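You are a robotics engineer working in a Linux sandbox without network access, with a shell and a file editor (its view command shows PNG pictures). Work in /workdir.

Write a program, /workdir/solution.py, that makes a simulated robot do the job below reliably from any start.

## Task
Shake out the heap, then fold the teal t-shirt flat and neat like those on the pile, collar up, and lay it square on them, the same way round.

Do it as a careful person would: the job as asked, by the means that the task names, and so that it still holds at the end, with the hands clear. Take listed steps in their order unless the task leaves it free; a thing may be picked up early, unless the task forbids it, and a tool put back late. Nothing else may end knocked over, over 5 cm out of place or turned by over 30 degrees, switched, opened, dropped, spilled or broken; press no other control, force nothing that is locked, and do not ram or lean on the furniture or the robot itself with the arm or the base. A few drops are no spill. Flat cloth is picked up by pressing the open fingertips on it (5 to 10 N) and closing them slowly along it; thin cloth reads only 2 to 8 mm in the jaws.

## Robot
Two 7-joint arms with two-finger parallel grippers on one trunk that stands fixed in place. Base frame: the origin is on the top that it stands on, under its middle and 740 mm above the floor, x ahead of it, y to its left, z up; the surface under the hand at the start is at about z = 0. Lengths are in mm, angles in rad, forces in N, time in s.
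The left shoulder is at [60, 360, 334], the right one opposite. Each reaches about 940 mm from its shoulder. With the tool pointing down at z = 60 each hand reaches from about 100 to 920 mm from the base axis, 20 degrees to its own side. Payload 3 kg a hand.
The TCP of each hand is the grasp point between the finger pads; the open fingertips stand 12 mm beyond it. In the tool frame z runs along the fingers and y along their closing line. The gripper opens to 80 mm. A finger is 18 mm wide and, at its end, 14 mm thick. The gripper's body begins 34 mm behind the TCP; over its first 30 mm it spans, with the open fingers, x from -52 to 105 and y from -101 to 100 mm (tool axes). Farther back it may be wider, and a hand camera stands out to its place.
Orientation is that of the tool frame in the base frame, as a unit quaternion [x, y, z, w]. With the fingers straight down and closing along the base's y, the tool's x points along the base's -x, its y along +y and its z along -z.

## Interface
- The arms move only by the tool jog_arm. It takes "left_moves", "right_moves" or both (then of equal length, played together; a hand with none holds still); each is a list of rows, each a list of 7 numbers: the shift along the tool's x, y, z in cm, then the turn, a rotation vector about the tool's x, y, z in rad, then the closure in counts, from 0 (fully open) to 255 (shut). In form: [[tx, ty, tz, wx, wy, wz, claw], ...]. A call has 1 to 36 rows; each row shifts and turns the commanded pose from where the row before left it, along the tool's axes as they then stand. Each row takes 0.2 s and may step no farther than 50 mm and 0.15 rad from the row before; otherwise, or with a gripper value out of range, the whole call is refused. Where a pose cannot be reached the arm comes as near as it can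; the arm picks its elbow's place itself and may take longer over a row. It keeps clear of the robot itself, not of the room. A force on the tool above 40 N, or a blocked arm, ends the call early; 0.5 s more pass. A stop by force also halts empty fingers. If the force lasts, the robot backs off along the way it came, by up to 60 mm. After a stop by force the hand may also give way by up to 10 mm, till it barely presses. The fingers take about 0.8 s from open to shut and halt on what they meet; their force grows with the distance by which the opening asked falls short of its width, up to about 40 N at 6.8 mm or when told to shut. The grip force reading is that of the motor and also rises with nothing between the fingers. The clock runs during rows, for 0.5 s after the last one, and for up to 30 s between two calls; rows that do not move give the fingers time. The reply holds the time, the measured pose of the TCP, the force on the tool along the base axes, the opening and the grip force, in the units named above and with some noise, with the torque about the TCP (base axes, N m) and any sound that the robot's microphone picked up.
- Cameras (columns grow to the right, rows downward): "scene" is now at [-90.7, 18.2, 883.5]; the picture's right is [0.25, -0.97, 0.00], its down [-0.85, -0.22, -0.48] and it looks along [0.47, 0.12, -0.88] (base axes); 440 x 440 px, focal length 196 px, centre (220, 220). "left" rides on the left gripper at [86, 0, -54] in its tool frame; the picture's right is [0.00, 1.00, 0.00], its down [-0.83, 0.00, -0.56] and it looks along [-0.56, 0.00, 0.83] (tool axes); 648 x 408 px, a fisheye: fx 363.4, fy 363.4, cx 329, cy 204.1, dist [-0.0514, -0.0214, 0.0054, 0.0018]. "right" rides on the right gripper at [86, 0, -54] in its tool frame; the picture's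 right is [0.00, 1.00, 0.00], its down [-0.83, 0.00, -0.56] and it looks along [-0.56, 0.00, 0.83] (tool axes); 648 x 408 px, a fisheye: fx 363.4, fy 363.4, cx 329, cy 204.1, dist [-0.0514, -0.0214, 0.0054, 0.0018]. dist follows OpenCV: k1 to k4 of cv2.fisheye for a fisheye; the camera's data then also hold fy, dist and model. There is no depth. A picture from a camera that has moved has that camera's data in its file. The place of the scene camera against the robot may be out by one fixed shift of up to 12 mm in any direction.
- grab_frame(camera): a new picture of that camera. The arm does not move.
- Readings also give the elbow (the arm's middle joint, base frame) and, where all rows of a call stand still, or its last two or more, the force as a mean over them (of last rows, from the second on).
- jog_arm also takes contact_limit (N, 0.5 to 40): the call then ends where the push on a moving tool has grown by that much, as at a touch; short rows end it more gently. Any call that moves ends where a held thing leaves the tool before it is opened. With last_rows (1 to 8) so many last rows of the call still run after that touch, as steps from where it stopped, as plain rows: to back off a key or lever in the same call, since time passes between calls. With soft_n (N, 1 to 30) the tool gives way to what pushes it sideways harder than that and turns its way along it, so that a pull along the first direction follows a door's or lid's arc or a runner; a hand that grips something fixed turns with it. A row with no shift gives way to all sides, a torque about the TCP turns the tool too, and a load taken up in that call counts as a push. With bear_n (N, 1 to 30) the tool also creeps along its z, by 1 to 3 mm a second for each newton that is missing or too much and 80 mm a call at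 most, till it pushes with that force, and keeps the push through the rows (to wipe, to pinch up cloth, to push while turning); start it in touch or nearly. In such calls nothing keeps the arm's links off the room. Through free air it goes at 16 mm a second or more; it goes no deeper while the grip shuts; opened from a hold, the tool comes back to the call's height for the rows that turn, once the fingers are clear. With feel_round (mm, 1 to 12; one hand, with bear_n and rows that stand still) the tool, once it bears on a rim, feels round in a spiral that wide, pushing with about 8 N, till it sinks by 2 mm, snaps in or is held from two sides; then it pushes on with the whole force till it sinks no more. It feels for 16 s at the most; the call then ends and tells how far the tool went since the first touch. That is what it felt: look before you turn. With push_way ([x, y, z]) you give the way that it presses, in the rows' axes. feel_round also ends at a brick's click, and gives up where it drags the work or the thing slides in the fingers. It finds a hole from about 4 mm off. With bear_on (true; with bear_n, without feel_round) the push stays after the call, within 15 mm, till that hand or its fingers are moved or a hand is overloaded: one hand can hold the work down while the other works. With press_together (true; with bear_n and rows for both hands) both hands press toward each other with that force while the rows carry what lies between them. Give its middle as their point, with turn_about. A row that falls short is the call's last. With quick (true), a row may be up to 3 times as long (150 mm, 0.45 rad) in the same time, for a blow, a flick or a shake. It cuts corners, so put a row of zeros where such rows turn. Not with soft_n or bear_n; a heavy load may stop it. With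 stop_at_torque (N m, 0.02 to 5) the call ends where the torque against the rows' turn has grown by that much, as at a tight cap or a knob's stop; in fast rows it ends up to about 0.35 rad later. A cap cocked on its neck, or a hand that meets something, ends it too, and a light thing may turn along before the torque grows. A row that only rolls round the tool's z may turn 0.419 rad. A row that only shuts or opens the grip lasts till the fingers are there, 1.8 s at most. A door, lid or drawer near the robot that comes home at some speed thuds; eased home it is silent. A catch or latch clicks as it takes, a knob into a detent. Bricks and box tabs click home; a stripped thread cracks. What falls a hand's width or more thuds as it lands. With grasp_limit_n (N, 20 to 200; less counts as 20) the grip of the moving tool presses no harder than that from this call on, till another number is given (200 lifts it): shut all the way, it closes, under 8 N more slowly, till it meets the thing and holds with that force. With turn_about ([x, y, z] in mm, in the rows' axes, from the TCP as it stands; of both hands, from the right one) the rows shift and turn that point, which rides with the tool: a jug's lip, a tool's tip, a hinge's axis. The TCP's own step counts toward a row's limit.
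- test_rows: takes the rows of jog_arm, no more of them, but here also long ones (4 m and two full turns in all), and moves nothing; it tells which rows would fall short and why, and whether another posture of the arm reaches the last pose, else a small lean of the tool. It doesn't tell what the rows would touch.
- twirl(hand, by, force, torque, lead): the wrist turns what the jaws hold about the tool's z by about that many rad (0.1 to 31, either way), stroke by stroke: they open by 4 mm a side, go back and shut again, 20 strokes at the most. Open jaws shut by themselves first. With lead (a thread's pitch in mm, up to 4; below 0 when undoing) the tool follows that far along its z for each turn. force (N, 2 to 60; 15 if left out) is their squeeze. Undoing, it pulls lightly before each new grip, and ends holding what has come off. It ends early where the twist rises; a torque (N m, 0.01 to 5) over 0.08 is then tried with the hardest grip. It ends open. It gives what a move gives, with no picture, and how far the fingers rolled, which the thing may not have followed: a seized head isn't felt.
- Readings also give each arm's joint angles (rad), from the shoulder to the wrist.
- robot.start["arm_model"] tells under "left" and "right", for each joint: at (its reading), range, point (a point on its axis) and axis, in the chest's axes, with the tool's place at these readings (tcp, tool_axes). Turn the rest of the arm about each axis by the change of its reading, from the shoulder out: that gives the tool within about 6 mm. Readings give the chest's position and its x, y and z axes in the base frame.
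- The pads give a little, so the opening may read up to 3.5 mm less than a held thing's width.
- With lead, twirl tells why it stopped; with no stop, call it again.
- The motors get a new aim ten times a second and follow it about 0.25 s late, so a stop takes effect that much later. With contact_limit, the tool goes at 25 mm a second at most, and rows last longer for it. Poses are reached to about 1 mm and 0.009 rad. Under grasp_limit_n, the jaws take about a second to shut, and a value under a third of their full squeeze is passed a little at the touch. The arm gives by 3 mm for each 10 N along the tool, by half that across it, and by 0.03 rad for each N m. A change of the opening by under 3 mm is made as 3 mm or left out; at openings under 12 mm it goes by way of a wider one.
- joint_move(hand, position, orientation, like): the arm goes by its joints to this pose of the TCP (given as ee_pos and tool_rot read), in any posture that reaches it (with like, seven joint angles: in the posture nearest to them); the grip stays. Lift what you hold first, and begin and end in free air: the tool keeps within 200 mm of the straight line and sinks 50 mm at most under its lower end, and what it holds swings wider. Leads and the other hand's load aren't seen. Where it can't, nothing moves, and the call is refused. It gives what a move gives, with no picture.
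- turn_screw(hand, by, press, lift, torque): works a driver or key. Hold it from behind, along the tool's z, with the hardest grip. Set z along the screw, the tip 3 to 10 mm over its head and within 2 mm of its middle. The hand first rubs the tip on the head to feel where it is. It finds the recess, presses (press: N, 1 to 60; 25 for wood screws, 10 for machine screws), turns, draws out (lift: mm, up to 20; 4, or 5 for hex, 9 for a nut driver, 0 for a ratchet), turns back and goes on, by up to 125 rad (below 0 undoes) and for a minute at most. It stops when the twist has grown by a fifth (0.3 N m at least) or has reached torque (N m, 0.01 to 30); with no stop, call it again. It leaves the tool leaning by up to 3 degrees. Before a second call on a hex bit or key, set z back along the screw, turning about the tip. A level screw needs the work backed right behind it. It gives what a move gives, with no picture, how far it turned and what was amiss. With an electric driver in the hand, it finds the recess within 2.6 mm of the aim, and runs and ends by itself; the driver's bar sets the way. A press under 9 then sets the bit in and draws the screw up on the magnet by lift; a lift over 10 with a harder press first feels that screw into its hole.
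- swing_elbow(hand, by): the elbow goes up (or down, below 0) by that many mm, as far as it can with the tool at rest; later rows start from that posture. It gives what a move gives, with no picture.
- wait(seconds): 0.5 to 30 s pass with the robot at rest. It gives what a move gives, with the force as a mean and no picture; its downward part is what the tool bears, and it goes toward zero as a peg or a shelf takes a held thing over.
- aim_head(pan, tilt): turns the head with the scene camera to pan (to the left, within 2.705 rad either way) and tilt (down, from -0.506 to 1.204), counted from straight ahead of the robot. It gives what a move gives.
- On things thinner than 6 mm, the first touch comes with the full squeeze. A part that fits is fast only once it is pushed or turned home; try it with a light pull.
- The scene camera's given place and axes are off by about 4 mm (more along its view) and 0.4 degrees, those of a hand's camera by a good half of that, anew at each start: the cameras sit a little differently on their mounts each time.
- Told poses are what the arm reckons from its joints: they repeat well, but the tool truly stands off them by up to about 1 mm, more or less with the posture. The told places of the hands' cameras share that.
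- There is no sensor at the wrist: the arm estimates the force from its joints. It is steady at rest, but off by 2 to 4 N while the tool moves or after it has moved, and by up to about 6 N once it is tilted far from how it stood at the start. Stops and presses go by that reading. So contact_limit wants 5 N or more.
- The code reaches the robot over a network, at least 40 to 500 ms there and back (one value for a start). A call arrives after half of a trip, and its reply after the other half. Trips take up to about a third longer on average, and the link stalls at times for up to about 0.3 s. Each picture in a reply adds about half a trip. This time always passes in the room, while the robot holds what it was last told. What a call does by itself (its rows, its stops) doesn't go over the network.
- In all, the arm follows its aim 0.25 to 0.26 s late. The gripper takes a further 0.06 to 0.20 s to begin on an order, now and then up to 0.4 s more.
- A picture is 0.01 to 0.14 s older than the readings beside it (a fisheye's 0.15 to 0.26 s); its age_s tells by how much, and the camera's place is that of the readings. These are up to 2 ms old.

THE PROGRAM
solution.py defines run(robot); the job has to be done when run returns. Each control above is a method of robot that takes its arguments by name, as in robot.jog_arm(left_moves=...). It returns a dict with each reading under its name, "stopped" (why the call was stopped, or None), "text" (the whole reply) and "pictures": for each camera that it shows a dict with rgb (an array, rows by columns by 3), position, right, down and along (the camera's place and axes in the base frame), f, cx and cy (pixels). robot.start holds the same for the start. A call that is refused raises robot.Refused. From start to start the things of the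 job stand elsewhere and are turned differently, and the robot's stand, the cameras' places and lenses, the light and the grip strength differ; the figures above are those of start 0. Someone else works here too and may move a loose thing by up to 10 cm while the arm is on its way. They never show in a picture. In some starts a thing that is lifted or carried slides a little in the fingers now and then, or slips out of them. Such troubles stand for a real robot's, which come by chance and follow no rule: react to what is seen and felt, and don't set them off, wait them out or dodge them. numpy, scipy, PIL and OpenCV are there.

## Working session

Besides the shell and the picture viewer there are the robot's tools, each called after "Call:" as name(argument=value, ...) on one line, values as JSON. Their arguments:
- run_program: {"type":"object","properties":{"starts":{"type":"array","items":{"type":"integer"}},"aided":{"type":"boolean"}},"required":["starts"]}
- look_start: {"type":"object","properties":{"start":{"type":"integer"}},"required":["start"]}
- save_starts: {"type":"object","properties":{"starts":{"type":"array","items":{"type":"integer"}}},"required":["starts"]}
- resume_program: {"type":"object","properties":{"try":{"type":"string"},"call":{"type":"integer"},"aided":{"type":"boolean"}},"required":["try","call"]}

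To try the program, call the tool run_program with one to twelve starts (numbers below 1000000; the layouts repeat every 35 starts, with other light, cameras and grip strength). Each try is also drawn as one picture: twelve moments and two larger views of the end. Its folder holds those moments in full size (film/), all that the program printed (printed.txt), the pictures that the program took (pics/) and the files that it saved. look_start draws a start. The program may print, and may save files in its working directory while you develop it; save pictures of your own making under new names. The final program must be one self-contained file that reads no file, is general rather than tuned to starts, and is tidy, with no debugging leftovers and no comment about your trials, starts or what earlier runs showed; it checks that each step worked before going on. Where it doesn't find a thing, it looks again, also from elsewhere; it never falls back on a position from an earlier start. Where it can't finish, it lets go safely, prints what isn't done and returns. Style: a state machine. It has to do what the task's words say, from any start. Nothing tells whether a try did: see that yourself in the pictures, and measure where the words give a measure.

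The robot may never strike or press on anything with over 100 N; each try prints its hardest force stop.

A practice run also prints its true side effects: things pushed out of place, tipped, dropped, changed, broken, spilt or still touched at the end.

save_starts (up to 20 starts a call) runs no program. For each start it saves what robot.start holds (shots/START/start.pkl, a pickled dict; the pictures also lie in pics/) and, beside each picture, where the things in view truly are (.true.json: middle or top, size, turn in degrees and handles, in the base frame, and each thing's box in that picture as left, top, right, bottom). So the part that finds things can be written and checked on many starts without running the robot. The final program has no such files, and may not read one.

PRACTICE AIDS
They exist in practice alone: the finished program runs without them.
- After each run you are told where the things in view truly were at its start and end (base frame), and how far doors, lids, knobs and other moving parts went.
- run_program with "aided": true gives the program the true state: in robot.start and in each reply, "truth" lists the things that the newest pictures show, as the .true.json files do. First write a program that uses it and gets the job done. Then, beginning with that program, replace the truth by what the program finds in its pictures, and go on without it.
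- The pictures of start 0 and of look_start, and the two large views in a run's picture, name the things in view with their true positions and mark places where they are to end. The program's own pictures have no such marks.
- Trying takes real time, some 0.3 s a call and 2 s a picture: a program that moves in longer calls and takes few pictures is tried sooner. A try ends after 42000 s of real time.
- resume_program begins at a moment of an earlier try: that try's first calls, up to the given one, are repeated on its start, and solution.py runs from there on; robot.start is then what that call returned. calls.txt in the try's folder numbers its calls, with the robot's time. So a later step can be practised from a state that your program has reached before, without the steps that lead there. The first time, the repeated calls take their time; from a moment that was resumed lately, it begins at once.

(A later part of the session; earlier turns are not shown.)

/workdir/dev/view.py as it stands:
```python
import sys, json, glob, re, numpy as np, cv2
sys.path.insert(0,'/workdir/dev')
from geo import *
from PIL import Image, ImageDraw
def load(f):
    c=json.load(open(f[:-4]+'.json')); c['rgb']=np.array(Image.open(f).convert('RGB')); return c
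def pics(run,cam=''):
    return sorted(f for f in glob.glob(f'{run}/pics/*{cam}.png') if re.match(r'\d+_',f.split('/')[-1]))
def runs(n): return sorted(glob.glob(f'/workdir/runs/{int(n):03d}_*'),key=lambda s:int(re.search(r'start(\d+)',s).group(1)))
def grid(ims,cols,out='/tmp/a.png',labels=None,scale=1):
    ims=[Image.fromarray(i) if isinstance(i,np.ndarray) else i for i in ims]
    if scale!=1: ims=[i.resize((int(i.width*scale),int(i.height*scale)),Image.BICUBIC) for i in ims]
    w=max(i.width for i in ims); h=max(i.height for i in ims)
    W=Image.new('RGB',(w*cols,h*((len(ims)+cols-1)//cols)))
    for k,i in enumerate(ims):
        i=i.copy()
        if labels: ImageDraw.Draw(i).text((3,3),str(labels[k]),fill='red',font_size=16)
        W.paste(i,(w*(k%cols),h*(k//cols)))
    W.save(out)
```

Call:
run_program(starts=[91,84,85,86,96,87,88,89,118,137,106,135], aided=true)

```text
start 91: the program ran to its end; ended at 1046 s after 334 calls; force stops 0; side effects: shirt board was pushed out of place; picture: runs/037_start91/film.png
truly, at the start (base frame, mm): teal t-shirt middle [294.0, 10.0, 32.0], its own corners (two of the hem, then the upper outer ends) [[358.0, -37.0, 1.0], [297.0, 3.0, 1.0], [319.0, 118.0, 1.0], [288.0, -84.0, 1.0]], the middle of its top edge [244.0, 81.0, 5.0], 21% lying open; folded teal t-shirt middle [555.0, 192.0, 40.0], turned 53.0 degrees; folded teal t-shirt middle [539.0, 192.0, 19.0], turned 51.0 degrees; shirt board middle [557.0, 184.0, 5.0], turned 52.0 degrees
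truly, at the end (base frame, mm): teal t-shirt middle [357.0, 59.0, 4.0], its own corners (two of the hem, then the upper outer ends) [[407.0, -209.0, 2.0], [612.0, 0.0, 11.0], [401.0, 267.0, 28.0], [122.0, -27.0, 10.0]], the middle of its top edge [223.0, 192.0, 2.0], 92% lying open
pick_up make_room spread turn_over turn_over turn_over turn_over brush_sleeve brush_sleeve fold_side fold_side fold_half carry take_off make_room spread regrip spread turn_over turn_over turn_over brush_sleeve turn_over

start 84: the program ran to its end; ended at 1066 s after 336 calls; force stops 0; side effects: none; picture: runs/037_start84/film.png
truly, at the start (base frame, mm): teal t-shirt middle [539.0, 118.0, 32.0], its own corners (two of the hem, then the upper outer ends) [[613.0, 90.0, 1.0], [543.0, 112.0, 1.0], [533.0, 228.0, 1.0], [557.0, 25.0, 1.0]], the middle of its top edge [471.0, 172.0, 5.0], 20% lying open; folded teal t-shirt middle [527.0, 481.0, 40.0], turned 90.0 degrees; folded teal t-shirt middle [517.0, 477.0, 19.0], turned 88.0 degrees; shirt board middle [534.0, 476.0, 5.0], turned 89.0 degrees
truly, at the end (base frame, mm): teal t-shirt middle [506.0, 14.0, 3.0], its own corners (two of the hem, then the upper outer ends) [[236.0, -24.0, 11.0], [383.0, 251.0, 14.0], [714.0, 171.0, 12.0], [488.0, -254.0, 1.0]], the middle of its top edge [683.0, -76.0, 3.0], 99% lying open
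pick_up make_room spread regrip pick_up make_room spread regrip spread turn_over turn_over brush_sleeve fold_side fold_side fold_half carry take_off make_room spread regrip make_room spread regrip spread turn_over brush_sleeve

start 85: the program ran to its end; ended at 663 s after 225 calls; force stops 0; side effects: none; picture: runs/037_start85/film.png
truly, at the start (base frame, mm): teal t-shirt middle [405.0, 55.0, 32.0], its own corners (two of the hem, then the upper outer ends) [[476.0, 91.0, 1.0], [413.0, 55.0, 1.0], [320.0, 125.0, 1.0], [486.0, 7.0, 1.0]], the middle of its top edge [319.0, 42.0, 5.0], 20% lying open; folded teal t-shirt middle [428.0, 483.0, 40.0], turned 101.0 degrees; folded teal t-shirt middle [418.0, 471.0, 19.0], turned 99.0 degrees; shirt board middle [436.0, 479.0, 5.0], turned 100.0 degrees
truly, at the end (base frame, mm): teal t-shirt middle [428.0, -60.0, 4.0], its own corners (two of the hem, then the upper outer ends) [[155.0, -90.0, 14.0], [308.0, 173.0, 13.0], [638.0, 100.0, 6.0], [399.0, -298.0, 5.0]], the middle of its top edge [596.0, -154.0, 2.0], 96% lying open; folded teal t-shirt middle [429.0, 472.0, 40.0], turned 104.0 degrees; folded teal t-shirt middle [419.0, 460.0, 19.0], turned 101.0 degrees; shirt board middle [436.0, 469.0, 5.0], turned 102.0 degrees
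pick_up make_room spread turn_over fold_side fold_side fold_half carry take_off make_room spread regrip spread turn_over brush_sleeve

start 86: the program ran to its end; ended at 772 s after 243 calls; force stops 0; side effects: none; picture: runs/037_start86/film.png
truly, at the start (base frame, mm): teal t-shirt middle [454.0, -10.0, 32.0], its own corners (two of the hem, then the upper outer ends) [[533.0, -20.0, 1.0], [460.0, -14.0, 1.0], [424.0, 97.0, 1.0], [494.0, -95.0, 1.0]], the middle of its top edge [376.0, 28.0, 5.0], 21% lying open; folded teal t-shirt middle [501.0, 433.0, 40.0], turned 86.0 degrees; folded teal t-shirt middle [491.0, 433.0, 19.0], turned 84.0 degrees; shirt board middle [508.0, 427.0, 5.0], turned 85.0 degrees
truly, at the end (base frame, mm): teal t-shirt middle [473.0, 7.0, 4.0], its own corners (two of the hem, then the upper outer ends) [[192.0, -23.0, 3.0], [354.0, 234.0, 11.0], [686.0, 125.0, 18.0], [460.0, -254.0, 9.0]], the middle of its top edge [645.0, -86.0, 2.0], 96% lying open
pick_up make_room spread turn_over fold_side fold_side fold_half carry take_off make_room spread regrip make_room spread turn_over turn_over

start 96: the program ran to its end; ended at 217 s after 68 calls; force stops 0; side effects: shirt board was pushed out of place; picture: runs/037_start96/film.png
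truly, at the start (base frame, mm): teal t-shirt middle [345.0, -20.0, 32.0], its own corners (two of the hem, then the upper outer ends) [[382.0, -90.0, 1.0], [344.0, -28.0, 1.0], [413.0, 66.0, 1.0], [298.0, -102.0, 1.0]], the middle of its top edge [330.0, 65.0, 5.0], 20% lying open; folded teal t-shirt middle [603.0, 147.0, 40.0], turned 46.0 degrees; folded teal t-shirt middle [593.0, 152.0, 19.0], turned 44.0 degrees; shirt board middle [604.0, 139.0, 5.0], turned 45.0 degrees
truly, at the end (base frame, mm): teal t-shirt middle [442.0, 11.0, 4.0], its own corners (two of the hem, then the upper outer ends) [[197.0, 116.0, 17.0], [460.0, 264.0, 13.0], [693.0, 32.0, 3.0], [302.0, -202.0, 13.0]], the middle of its top edge [543.0, -162.0, 2.0], 96% lying open
pick_up make_room spread turn_over

start 87: the program ran to its end; ended at 443 s after 139 calls; force stops 0; side effects: none; picture: runs/037_start87/film.png
truly, at the start (base frame, mm): teal t-shirt middle [504.0, 124.0, 32.0], its own corners (two of the hem, then the upper outer ends) [[582.0, 140.0, 1.0], [511.0, 122.0, 1.0], [442.0, 215.0, 1.0], [569.0, 56.0, 1.0]], the middle of its top edge [418.0, 135.0, 5.0], 21% lying open; folded teal t-shirt middle [547.0, 508.0, 40.0], turned 94.0 degrees; folded teal t-shirt middle [535.0, 501.0, 19.0], turned 91.0 degrees; shirt board middle [554.0, 503.0, 5.0], turned 92.0 degrees
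truly, at the end (base frame, mm): teal t-shirt middle [449.0, -5.0, 3.0], its own corners (two of the hem, then the upper outer ends) [[342.0, 252.0, 8.0], [653.0, 176.0, 8.0], [663.0, -170.0, 6.0], [242.0, -84.0, 3.0]], the middle of its top edge [401.0, -193.0, 2.0], 97% lying open
pick_up make_room spread regrip make_room spread regrip spread turn_over turn_over brush_sleeve

start 88: the program ran to its end; ended at 248 s after 80 calls; force stops 0; side effects: none; picture: runs/037_start88/film.png
truly, at the start (base frame, mm): teal t-shirt middle [404.0, -36.0, 32.0], its own corners (two of the hem, then the upper outer ends) [[476.0, -2.0, 1.0], [411.0, -37.0, 1.0], [321.0, 38.0, 1.0], [483.0, -87.0, 1.0]], the middle of its top edge [317.0, -46.0, 5.0], 21% lying open; folded teal t-shirt middle [435.0, 348.0, 40.0], turned 96.0 degrees; folded teal t-shirt middle [424.0, 339.0, 19.0], turned 94.0 degrees; shirt board middle [443.0, 344.0, 5.0], turned 95.0 degrees
truly, at the end (base frame, mm): teal t-shirt middle [452.0, -107.0, 5.0], its own corners (two of the hem, then the upper outer ends) [[199.0, -105.0, 13.0], [362.0, 132.0, 13.0], [674.0, 18.0, 14.0], [410.0, -344.0, 19.0]], the middle of its top edge [620.0, -222.0, 5.0], 94% lying open; folded teal t-shirt middle [435.0, 348.0, 40.0], turned 96.0 degrees; folded teal t-shirt middle [424.0, 339.0, 19.0], turned 94.0 degrees; shirt board middle [443.0, 344.0, 5.0], turned 95.0 degrees
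pick_up make_room spread regrip spread turn_over

start 89: the program ran to its end; ended at 708 s after 207 calls; force stops 1, the hardest at 52 N; side effects: none; picture: runs/037_start89/film.png
truly, at the start (base frame, mm): teal t-shirt middle [377.0, 191.0, 32.0], its own corners (two of the hem, then the upper outer ends) [[455.0, 175.0, 1.0], [382.0, 185.0, 1.0], [354.0, 299.0, 1.0], [411.0, 102.0, 1.0]], the middle of its top edge [301.0, 234.0, 5.0], 20% lying open; folded teal t-shirt middle [474.0, 510.0, 40.0], turned 93.0 degrees; folded teal t-shirt middle [464.0, 505.0, 19.0], turned 90.0 degrees; shirt board middle [482.0, 505.0, 5.0], turned 92.0 degrees
truly, at the end (base frame, mm): teal t-shirt middle [455.0, -38.0, 3.0], its own corners (two of the hem, then the upper outer ends) [[176.0, -65.0, 8.0], [339.0, 202.0, 17.0], [673.0, 110.0, 8.0], [447.0, -300.0, 6.0]], the middle of its top edge [630.0, -136.0, 2.0], 100% lying open; folded teal t-shirt middle [474.0, 510.0, 40.0], turned 93.0 degrees; folded teal t-shirt middle [464.0, 505.0, 19.0], turned 90.0 degrees; shirt board middle [482.0, 505.0, 5.0], turned 92.0 degrees
pick_up make_room !a hand fell short of its way make_room spread regrip spread regrip make_room spread regrip pick_up make_room spread regrip spread turn_over turn_over turn_over turn_over

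start 118: the program ran to its end; ended at 439 s after 152 calls; force stops 0; side effects: shirt board was pushed out of place; picture: runs/037_start118/film.png
truly, at the start (base frame, mm): teal t-shirt middle [316.0, 87.0, 32.0], its own corners (two of the hem, then the upper outer ends) [[390.0, 59.0, 1.0], [320.0, 81.0, 1.0], [310.0, 197.0, 1.0], [335.0, -6.0, 1.0]], the middle of its top edge [248.0, 141.0, 5.0], 21% lying open; folded teal t-shirt middle [370.0, 405.0, 40.0], turned 94.0 degrees; folded teal t-shirt middle [358.0, 399.0, 19.0], turned 91.0 degrees; shirt board middle [377.0, 401.0, 5.0], turned 93.0 degrees
truly, at the end (base frame, mm): teal t-shirt middle [464.0, 431.0, 65.0], its own corners (two of the hem, then the upper outer ends) [[383.0, 357.0, 71.0], [360.0, 479.0, 59.0], [449.0, 434.0, 67.0], [449.0, 455.0, 60.0]], the middle of its top edge [356.0, 411.0, 52.0], 27% lying open; folded teal t-shirt middle [448.0, 424.0, 40.0], turned 102.0 degrees; folded teal t-shirt middle [438.0, 412.0, 19.0], turned 99.0 degrees; shirt board middle [456.0, 421.0, 5.0], turned 101.0 degrees
pick_up make_room spread turn_over fold_side fold_side fold_half carry return_pile return_pile

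start 137: the program ran to its end; ended at 959 s after 308 calls; force stops 0; side effects: none; picture: runs/037_start137/film.png
truly, at the start (base frame, mm): teal t-shirt middle [339.0, 95.0, 32.0], its own corners (two of the hem, then the upper outer ends) [[418.0, 96.0, 1.0], [345.0, 91.0, 1.0], [294.0, 196.0, 1.0], [390.0, 15.0, 1.0]], the middle of its top edge [256.0, 121.0, 5.0], 20% lying open; folded teal t-shirt middle [386.0, 377.0, 40.0], turned 97.0 degrees; folded teal t-shirt middle [374.0, 368.0, 19.0], turned 94.0 degrees; shirt board middle [393.0, 373.0, 5.0], turned 96.0 degrees
truly, at the end (base frame, mm): teal t-shirt middle [403.0, 374.0, 65.0], its own corners (two of the hem, then the upper outer ends) [[327.0, 284.0, 55.0], [319.0, 401.0, 65.0], [381.0, 326.0, 69.0], [341.0, 378.0, 56.0]], the middle of its top edge [290.0, 361.0, 52.0], 27% lying open; folded teal t-shirt middle [385.0, 374.0, 40.0], turned 100.0 degrees; folded teal t-shirt middle [374.0, 362.0, 19.0], turned 97.0 degrees; shirt board middle [393.0, 371.0, 5.0], turned 99.0 degrees
pick_up make_room spread turn_over fold_side pick_up make_room spread regrip make_room spread regrip make_room spread regrip make_room spread turn_over turn_over turn_over turn_over fold_side fold_side fold_half carry return_pile return_pile

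start 106: the program ran to its end; ended at 531 s after 184 calls; force stops 0; side effects: none; picture: runs/037_start106/film.png
truly, at the start (base frame, mm): teal t-shirt middle [275.0, -82.0, 32.0], its own corners (two of the hem, then the upper outer ends) [[350.0, -105.0, 1.0], [280.0, -88.0, 1.0], [263.0, 28.0, 1.0], [299.0, -173.0, 1.0]], the middle of its top edge [204.0, -31.0, 5.0], 21% lying open; folded teal t-shirt middle [560.0, 90.0, 40.0], turned 44.0 degrees; folded teal t-shirt middle [552.0, 96.0, 19.0], turned 41.0 degrees; shirt board middle [561.0, 82.0, 5.0], turned 42.0 degrees
truly, at the end (base frame, mm): teal t-shirt middle [574.0, 74.0, 66.0], its own corners (two of the hem, then the upper outer ends) [[493.0, 112.0, 52.0], [540.0, 161.0, 64.0], [555.0, 87.0, 67.0], [586.0, 124.0, 67.0]], the middle of its top edge [481.0, 152.0, 52.0], 27% lying open
pick_up make_room spread !stopped in row 14 (right hand): the held make_room spread regrip spread turn_over fold_side fold_side !a hand fell short of its way fold_side fold_half carry return_pile return_pile

start 135: the program ran to its end; ended at 1017 s after 305 calls; force stops 2, the hardest at 54 N; side effects: none; picture: runs/037_start135/film.png
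truly, at the start (base frame, mm): teal t-shirt middle [341.0, 103.0, 32.0], its own corners (two of the hem, then the upper outer ends) [[418.0, 123.0, 1.0], [348.0, 101.0, 1.0], [273.0, 190.0, 1.0], [410.0, 39.0, 1.0]], the middle of its top edge [254.0, 109.0, 5.0], 20% lying open; folded teal t-shirt middle [395.0, 525.0, 40.0], turned 71.0 degrees; folded teal t-shirt middle [385.0, 522.0, 19.0], turned 68.0 degrees; shirt board middle [400.0, 518.0, 5.0], turned 70.0 degrees
truly, at the end (base frame, mm): teal t-shirt middle [319.0, 75.0, 3.0], its own corners (two of the hem, then the upper outer ends) [[462.0, 314.0, 9.0], [575.0, 27.0, 16.0], [316.0, -187.0, 9.0], [115.0, 242.0, 5.0]], the middle of its top edge [142.0, -8.0, 4.0], 98% lying open; folded teal t-shirt middle [395.0, 525.0, 40.0], turned 71.0 degrees; folded teal t-shirt middle [385.0, 522.0, 19.0], turned 68.0 degrees; shirt board middle [400.0, 518.0, 5.0], turned 70.0 degrees
pick_up make_room spread !stopped in row 1 (right hand): the held  make_room spread turn_over turn_over turn_over brush_sleeve brush_sleeve turn_over turn_over pick_up make_room spread turn_over turn_over !stopped in row 2 (left hand): the arm wa !stopped in row 1 (left hand): the arm wa turn_over pick_up make_room spread regrip make_room spread regrip spread turn_over turn_over
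```

```bash
cd /workdir && cat dev/lg.sh dev/seq.py dev/debug.py dev/exp_common.py; python3 dev/seq.py 037 118 137 106 135
```

```text
#!/bin/bash
# lg.sh RUN START FROM TO : the log between two call numbers, shortened
awk -v a=$3 -v b=$4 '{ if ($1 ~ /^[0-9]+$/) n=$1; if (n>=a && n<=b) print }' /workdir/runs/$1_start$2/log.txt | grep -a -v -E "^   (pile|truepile)" | sed -E "s/, 'q', \[[^]]*\]//g; s/real [0-9]+ ?//; s/: the force on the tool[^(]*//; s/; the commanded pose[^(]*//; s/\{'corners.*//; s/array//g; s/ +/ /g" | cut -c1-${5:-190}
"""seq.py RUN START... : top views of each hand picture of a try, with the state it was taken in"""
import sys; sys.path.insert(0,'/workdir/dev')
from view import *
def states(run):
    out={}; st=''
    for l in open(run+'/log.txt'):
        if l.startswith('STATE'): st=l.split()[1]
        m=re.match(r"\s+(\d+) grab_frame \{'camera': '(\w+)'",l)
        if m: out[int(m.group(1))]=(st,m.group(2))
    return out
def hand_pics(run):
    st=[(k,v) for k,v in sorted(states(run).items()) if v[1]!='scene']
    fs=[f for f in pics(run) if 'scene' not in f and not f.split('/')[-1].startswith('000')]
    return [(k,v[0],f) for (k,v),f in zip(st,fs)]
if __name__=='__main__':
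    ims=[];lab=[]
    for s in sys.argv[2:]:
        run=f'/workdir/runs/{int(sys.argv[1]):03d}_start{s}'
        hp=hand_pics(run)
        for i,(k,st,f) in enumerate(hp):
            if st=='survey' or (i+1<len(hp) and hp[i+1][0]==k+2 and hp[i+1][1]==st and st!='check') or k<9: continue
            c=load(f); p=c['position']; ims.append(top(c,p[0]-300,p[0]+300,p[1]-300,p[1]+300,res=2.4)); lab.append(f'{s} {k} {st}')
    grid(ims,6,labels=lab)


# ================= development only
import os, time, traceback, json, pickle
LOG = open("log.txt", "w", buffering=1)
np.set_printoptions(precision=2, suppress=True, linewidth=200)
def log(*a): print(*a, file=LOG)
START = int(os.environ.get("START") or os.getcwd().split("start")[-1].split("_")[0])
class Spy:
    def __init__(s, r): s.r = r; s.start = r.start; s.Refused = r.Refused; s.n = 0
    def __getattr__(s, name):
        f = getattr(s.r, name)
        def g(**kw):
            t = time.time(); r = f(**kw); s.n += 1
            if name == "jog_arm":
                hs = [h for h in HANDS if h + "_moves" in kw]
                extra = {k: r[k] for k in r if k not in s.start and "joints allow" not in k and k != "truth" and "mean force" not in k}
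                log("   %d jog" % s.n, len(kw[hs[0] + "_moves"]), "real %.0f" % (time.time() - t), "t", r["time"], r["stopped"] or "",
                    *[(h[0], np.round(r[h + "_ee_pos"]).astype(int).tolist(), r[h + "_width"], np.round(r[h + "_force"]).astype(int).tolist(), "q", np.round(r[h + "_joint angles"], 1).tolist()) for h in hs], {k: v for k, v in extra.items() if "stop" not in k} or "")
            else:
                log("   %d" % s.n, name, kw if name != "test_rows" else r["text"][:600], *[{k: v for k, v in t.items() if k in ("own_corners", "top_z", "corners", "neck")} for t in r.get("truth", []) if t["name"] == "teal t-shirt" and name == "grab_frame" and kw["camera"] != "scene"])
                for t in r.get("truth", []):
                    if t["name"].startswith("folded") and t["centre"][2] > 30 and name == "grab_frame": log("   truepile", t["centre"][:2], t["yaw"])
                if name == "swing_elbow": log("   elbow", r[kw["hand"] + "_elbow"], r[kw["hand"] + "_joint angles"], r["stopped"])
            return r
        return g
_best_hold = best_hold
def best_hold(paths, *a, **k):
    r = _best_hold(paths, *a, **k)
    if len(paths[0]) <= 3: log("   hold", r[0], {h: p[np.argmax(r[0])][min(1, p.shape[1] - 1)] for h, p in r[1].items() if not np.isnan(p[np.argmax(r[0])]).any()})
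    return r
_search = search
def search(*a):
    t = time.process_time(); r = _search(*a); log("   search", r[0][0], r[1][0].round(1), "cpu %.1f" % (time.process_time() - t)); return r
_choose = Job.choose
def choose(s, paths, *a, **k):
    r = _choose(s, paths, *a, **k)
    if len(paths[0]) > 3: log("   chose", s.places[0][r[0]], s.places[1][r[0]].round(1), {h: p[1] for h, p in r[1].items()})
    return r
Job.choose = choose
def setup(job): return job.survey
def stop(job, state, history): return False
exec(open("/workdir/dev/exp.py").read())
def run(robot):
    job = Job(Spy(robot)); history = []
    state = setup(job); t0 = time.time()
    for _ in range(MOST_STEPS):
        log("STATE", state.__name__, "call", job.robot.n, "t", job.arms.reading["time"], "real %.0f" % (time.time() - t0)); history.append(state.__name__)
        try:
            pickle.dump({k: v for k, v in job.__dict__.items() if k not in ("robot", "arms", "cloth", "last_check", "table", "room")}, open("job_%03d.pkl" % job.robot.n, "wb"))
            state = state()
        except (Trouble, robot.Refused) as trouble:
            log("TROUBLE", trouble); state = job.recover; history.append("!" + str(trouble)[:40])
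        except Exception:
            log(traceback.format_exc()); history.append("CRASH"); break
        log("   pile", job.pile, "frame", job.frame, job.packet and np.round(job.packet[1:]))
        if state is None or stop(job, state, history): break
    print(" ".join(h for h in history if h not in ("assess", "check_sides", "check_packet", "take_far_tip", "shake", "survey", "check_pile", "recover", "bring_pile")))
_look = Job.look
def look(s, *a, **k):
    c = _look(s, *a, **k)
    if s.folded and s.last_check == s.check_sides:
        f = c.squared(s.frame, {g: OPEN_SIDE for g in (1, -1) if g not in s.folded} or {1: FOLDED_SIDE, -1: FOLDED_SIDE})
        log("   sides", s.folded, [c.side(f, g, (30, 120, 210, 300, 370)).round().astype(int).tolist() for g in (1, -1)], "collar", c.collar(f).round().astype(int).tolist())
    if s.last_check == s.check_packet: log("   packet", np.round(fit_box(c.outline, s.frame[2])[1:]))
    return c
Job.look = look
_tip = Job.sleeve_tip
def sleeve_tip(s, sign):
    r = _tip(s, sign); log("   sleeve", r.round()); return r
Job.sleeve_tip = sleeve_tip
_lap = Job.look_at_pile
def look_at_pile(s, near, top):
    r = _lap(s, near, top)
    if r and top > PILE_TOP:
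        o, g = (to_frame(s.pile, p) for p in r[1:]); log("   onpile", o.min(0).round(), o.max(0).round(), "print", (g - s.pile_print).round(), "neck", r[0].neck(s.pile))
    return r
Job.look_at_pile = look_at_pile
_ov = Job.overview
def overview(s):
    r = _ov(s)
    if s.pile is None: pickle.dump(r[0], open("overview.pkl", "wb"))
    return r
Job.overview = overview
def restore(job, run, call):
    d = f"/workdir/runs/{run}"
    job.__dict__.update(pickle.load(open(sorted(__import__("glob").glob(d + "/job_*.pkl"))[1], "rb")))
    job.table = plan = Plan([pickle.load(open(d + "/overview.pkl", "rb"))], (400, 0), 800, 0.0, 5.0)
    heap = min(plan.blobs(plan.teal, 8000), key=lambda b: norm(plan.points[b].mean(0) - job.where))
    job.room = find_room(plan, heap, beside(board_under(job.pile), BOARD_SIZE, plan.points) < 20)
    job.__dict__.update(pickle.load(open(d + "/job_%03d.pkl" % call, "rb")))
    job.arms.reading = job.robot.wait(seconds=0.5); job.arms.pose = {h: job.arms.measured(h) for h in HANDS}
def side_view(s, sign, name):
    hand = "left" if sign > 0 else "right"
    with contextlib.suppress(Trouble):
        pose = np.r_[to_world(s.pile, 0, 230 * sign), 120, s.pile[2] - sign * np.pi / 2, -0.45, 0]
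        s.arms.travel({hand: raised(pose, 150), OTHER[hand]: PARKED[OTHER[hand]]}, claw=0); s.arms.move({hand: [pose]})
        from PIL import Image
        Image.fromarray(np.asarray(s.robot.grab_frame(camera=hand)["pictures"][hand]["rgb"], np.uint8)).save(name)
        s.arms.move({hand: [raised(pose, 150)]})
_init = Arms.__init__
def init(s, robot, obstacle):
    if "left_ee_pos" not in robot.start: robot.start = robot.wait(seconds=0.5)
    _init(s, robot, obstacle)
Arms.__init__ = init
RUN = int((os.getcwd().split("/")[-1].split("_")[0] + "0").replace("mock", "")) // 10
def stop(job, state, history): return state.__name__ == "recover"
```

View /workdir/runs/037_start118/film.png

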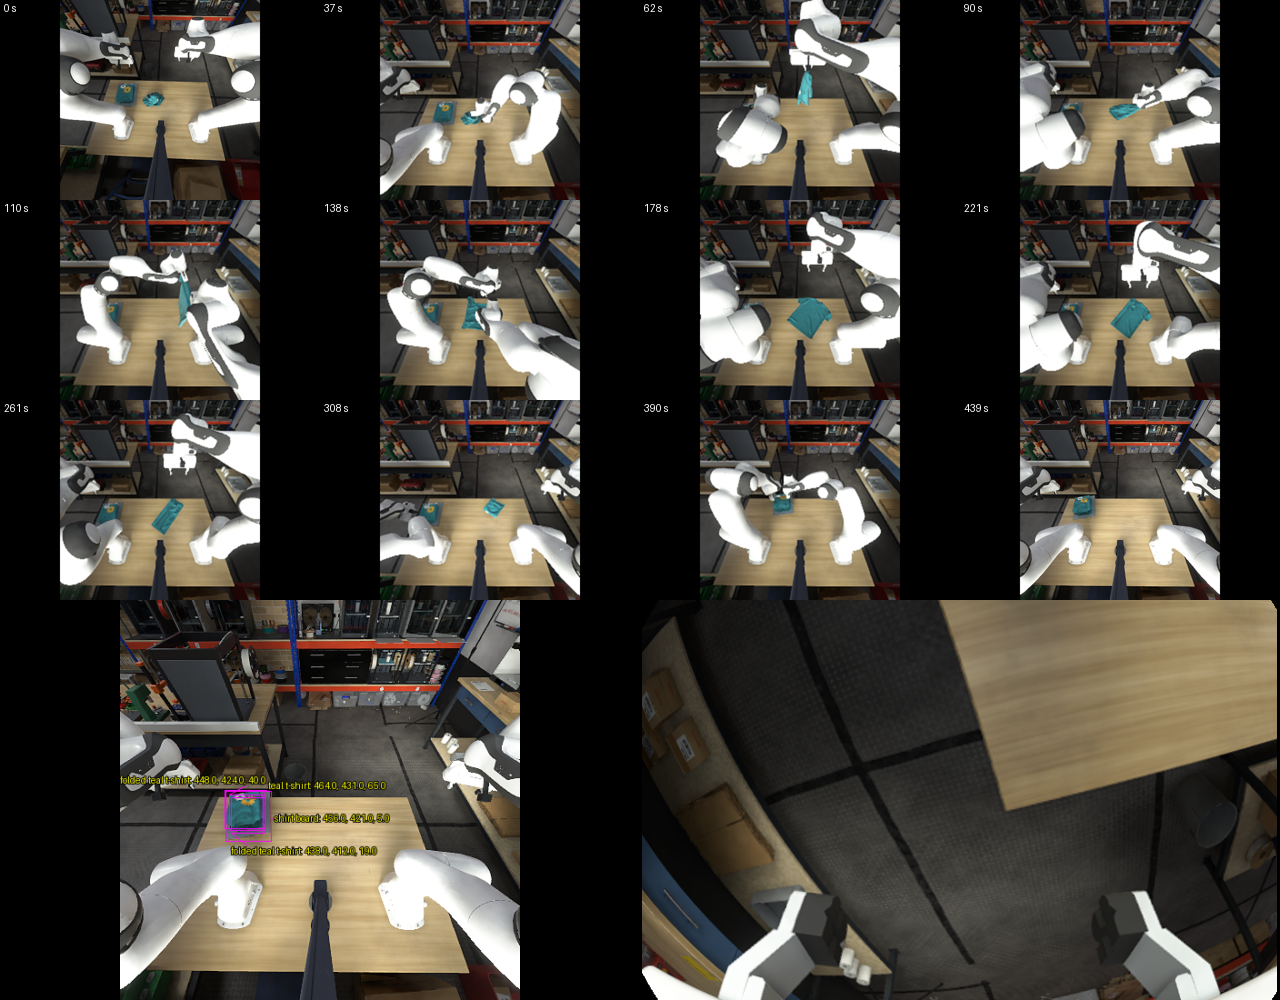

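```bash
cd /workdir && grep -a -E "^STATE|TROUBLE|truepile|onpile|fault|   pile" runs/037_start118/log.txt | tail -42 | cut -c1-150
```

```text
   truepile [352.0, 565.0] 97.0
   pile [351.9  567.07   0.12] frame [194.53  38.64  -0.64] None
STATE fold_side call 71 t 221.4 real 1982
   pile [351.9  567.07   0.12] frame [194.53  38.64  -0.64] None
STATE check_sides call 81 t 249.8 real 2222
   truepile [352.0, 565.0] 97.0
   pile [351.9  567.07   0.12] frame [184.31  27.96  -0.62] None
STATE fold_half call 85 t 260.6 real 2230
   pile [351.9  567.07   0.12] frame [184.31  27.96  -0.62] None
STATE check_packet call 97 t 293.0 real 2502
   truepile [352.0, 565.0] 97.0
   truepile [352.0, 565.0] 97.0
   pile [350.5  567.21   0.12] frame [ 440.23 -156.78   -0.66] [181.]
STATE bring_pile call 101 t 301.8 real 2514
   pile [368.87 408.27   0.12] frame [ 440.23 -156.78   -0.66] [181.]
STATE check_packet call 106 t 316.0 real 2527
   truepile [370.0, 411.0] 99.0
   truepile [370.0, 411.0] 99.0
   pile [369.55 412.34   0.15] frame [ 440.34 -156.96   -0.66] [181.]
STATE bring_pile call 111 t 327.0 real 2536
   pile [489.9  208.24   0.15] frame [ 440.34 -156.96   -0.66] [181.]
STATE check_packet call 116 t 342.2 real 2551
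   truepile [489.0, 213.0] 100.0
   pile [488.93 214.25   0.19] frame [ 440.52 -156.97   -0.66] [181.]
STATE bring_pile call 120 t 350.4 real 2558
   pile [488.93 214.25   0.19] frame [ 440.52 -156.97   -0.66] [181.]
STATE carry call 120 t 350.4 real 2559
   pile [488.93 214.25   0.19] frame [ 440.52 -156.97   -0.66] [181.]
STATE check_pile call 133 t 397.1 real 3210
   truepile [489.0, 213.0] 101.0
   onpile [-110. -100.] [120. 107.] print [ 7. -5.] neck [-89.  -1.]
   truepile [489.0, 213.0] 101.0
   onpile [-110. -102.] [120. 107.] print [7. 6.] neck [-89.   7.]
   fault None
   truepile [489.0, 213.0] 101.0
   pile [488.93 214.25   0.19] frame [ 440.52 -156.97   -0.66] [181.]
STATE return_pile call 144 t 417.2 real 3226
   truepile [448.0, 424.0] 102.0
   onpile [-33. -97.] [207. 121.] print [87. 22.] neck [-68. -13.]
   pile [453.81 426.26   0.16] frame [ 440.52 -156.97   -0.66] [181.]
STATE return_pile call 151 t 435.5 real 3265
   pile [453.81 426.26   0.16] frame [ 440.52 -156.97   -0.66] [181.]
```

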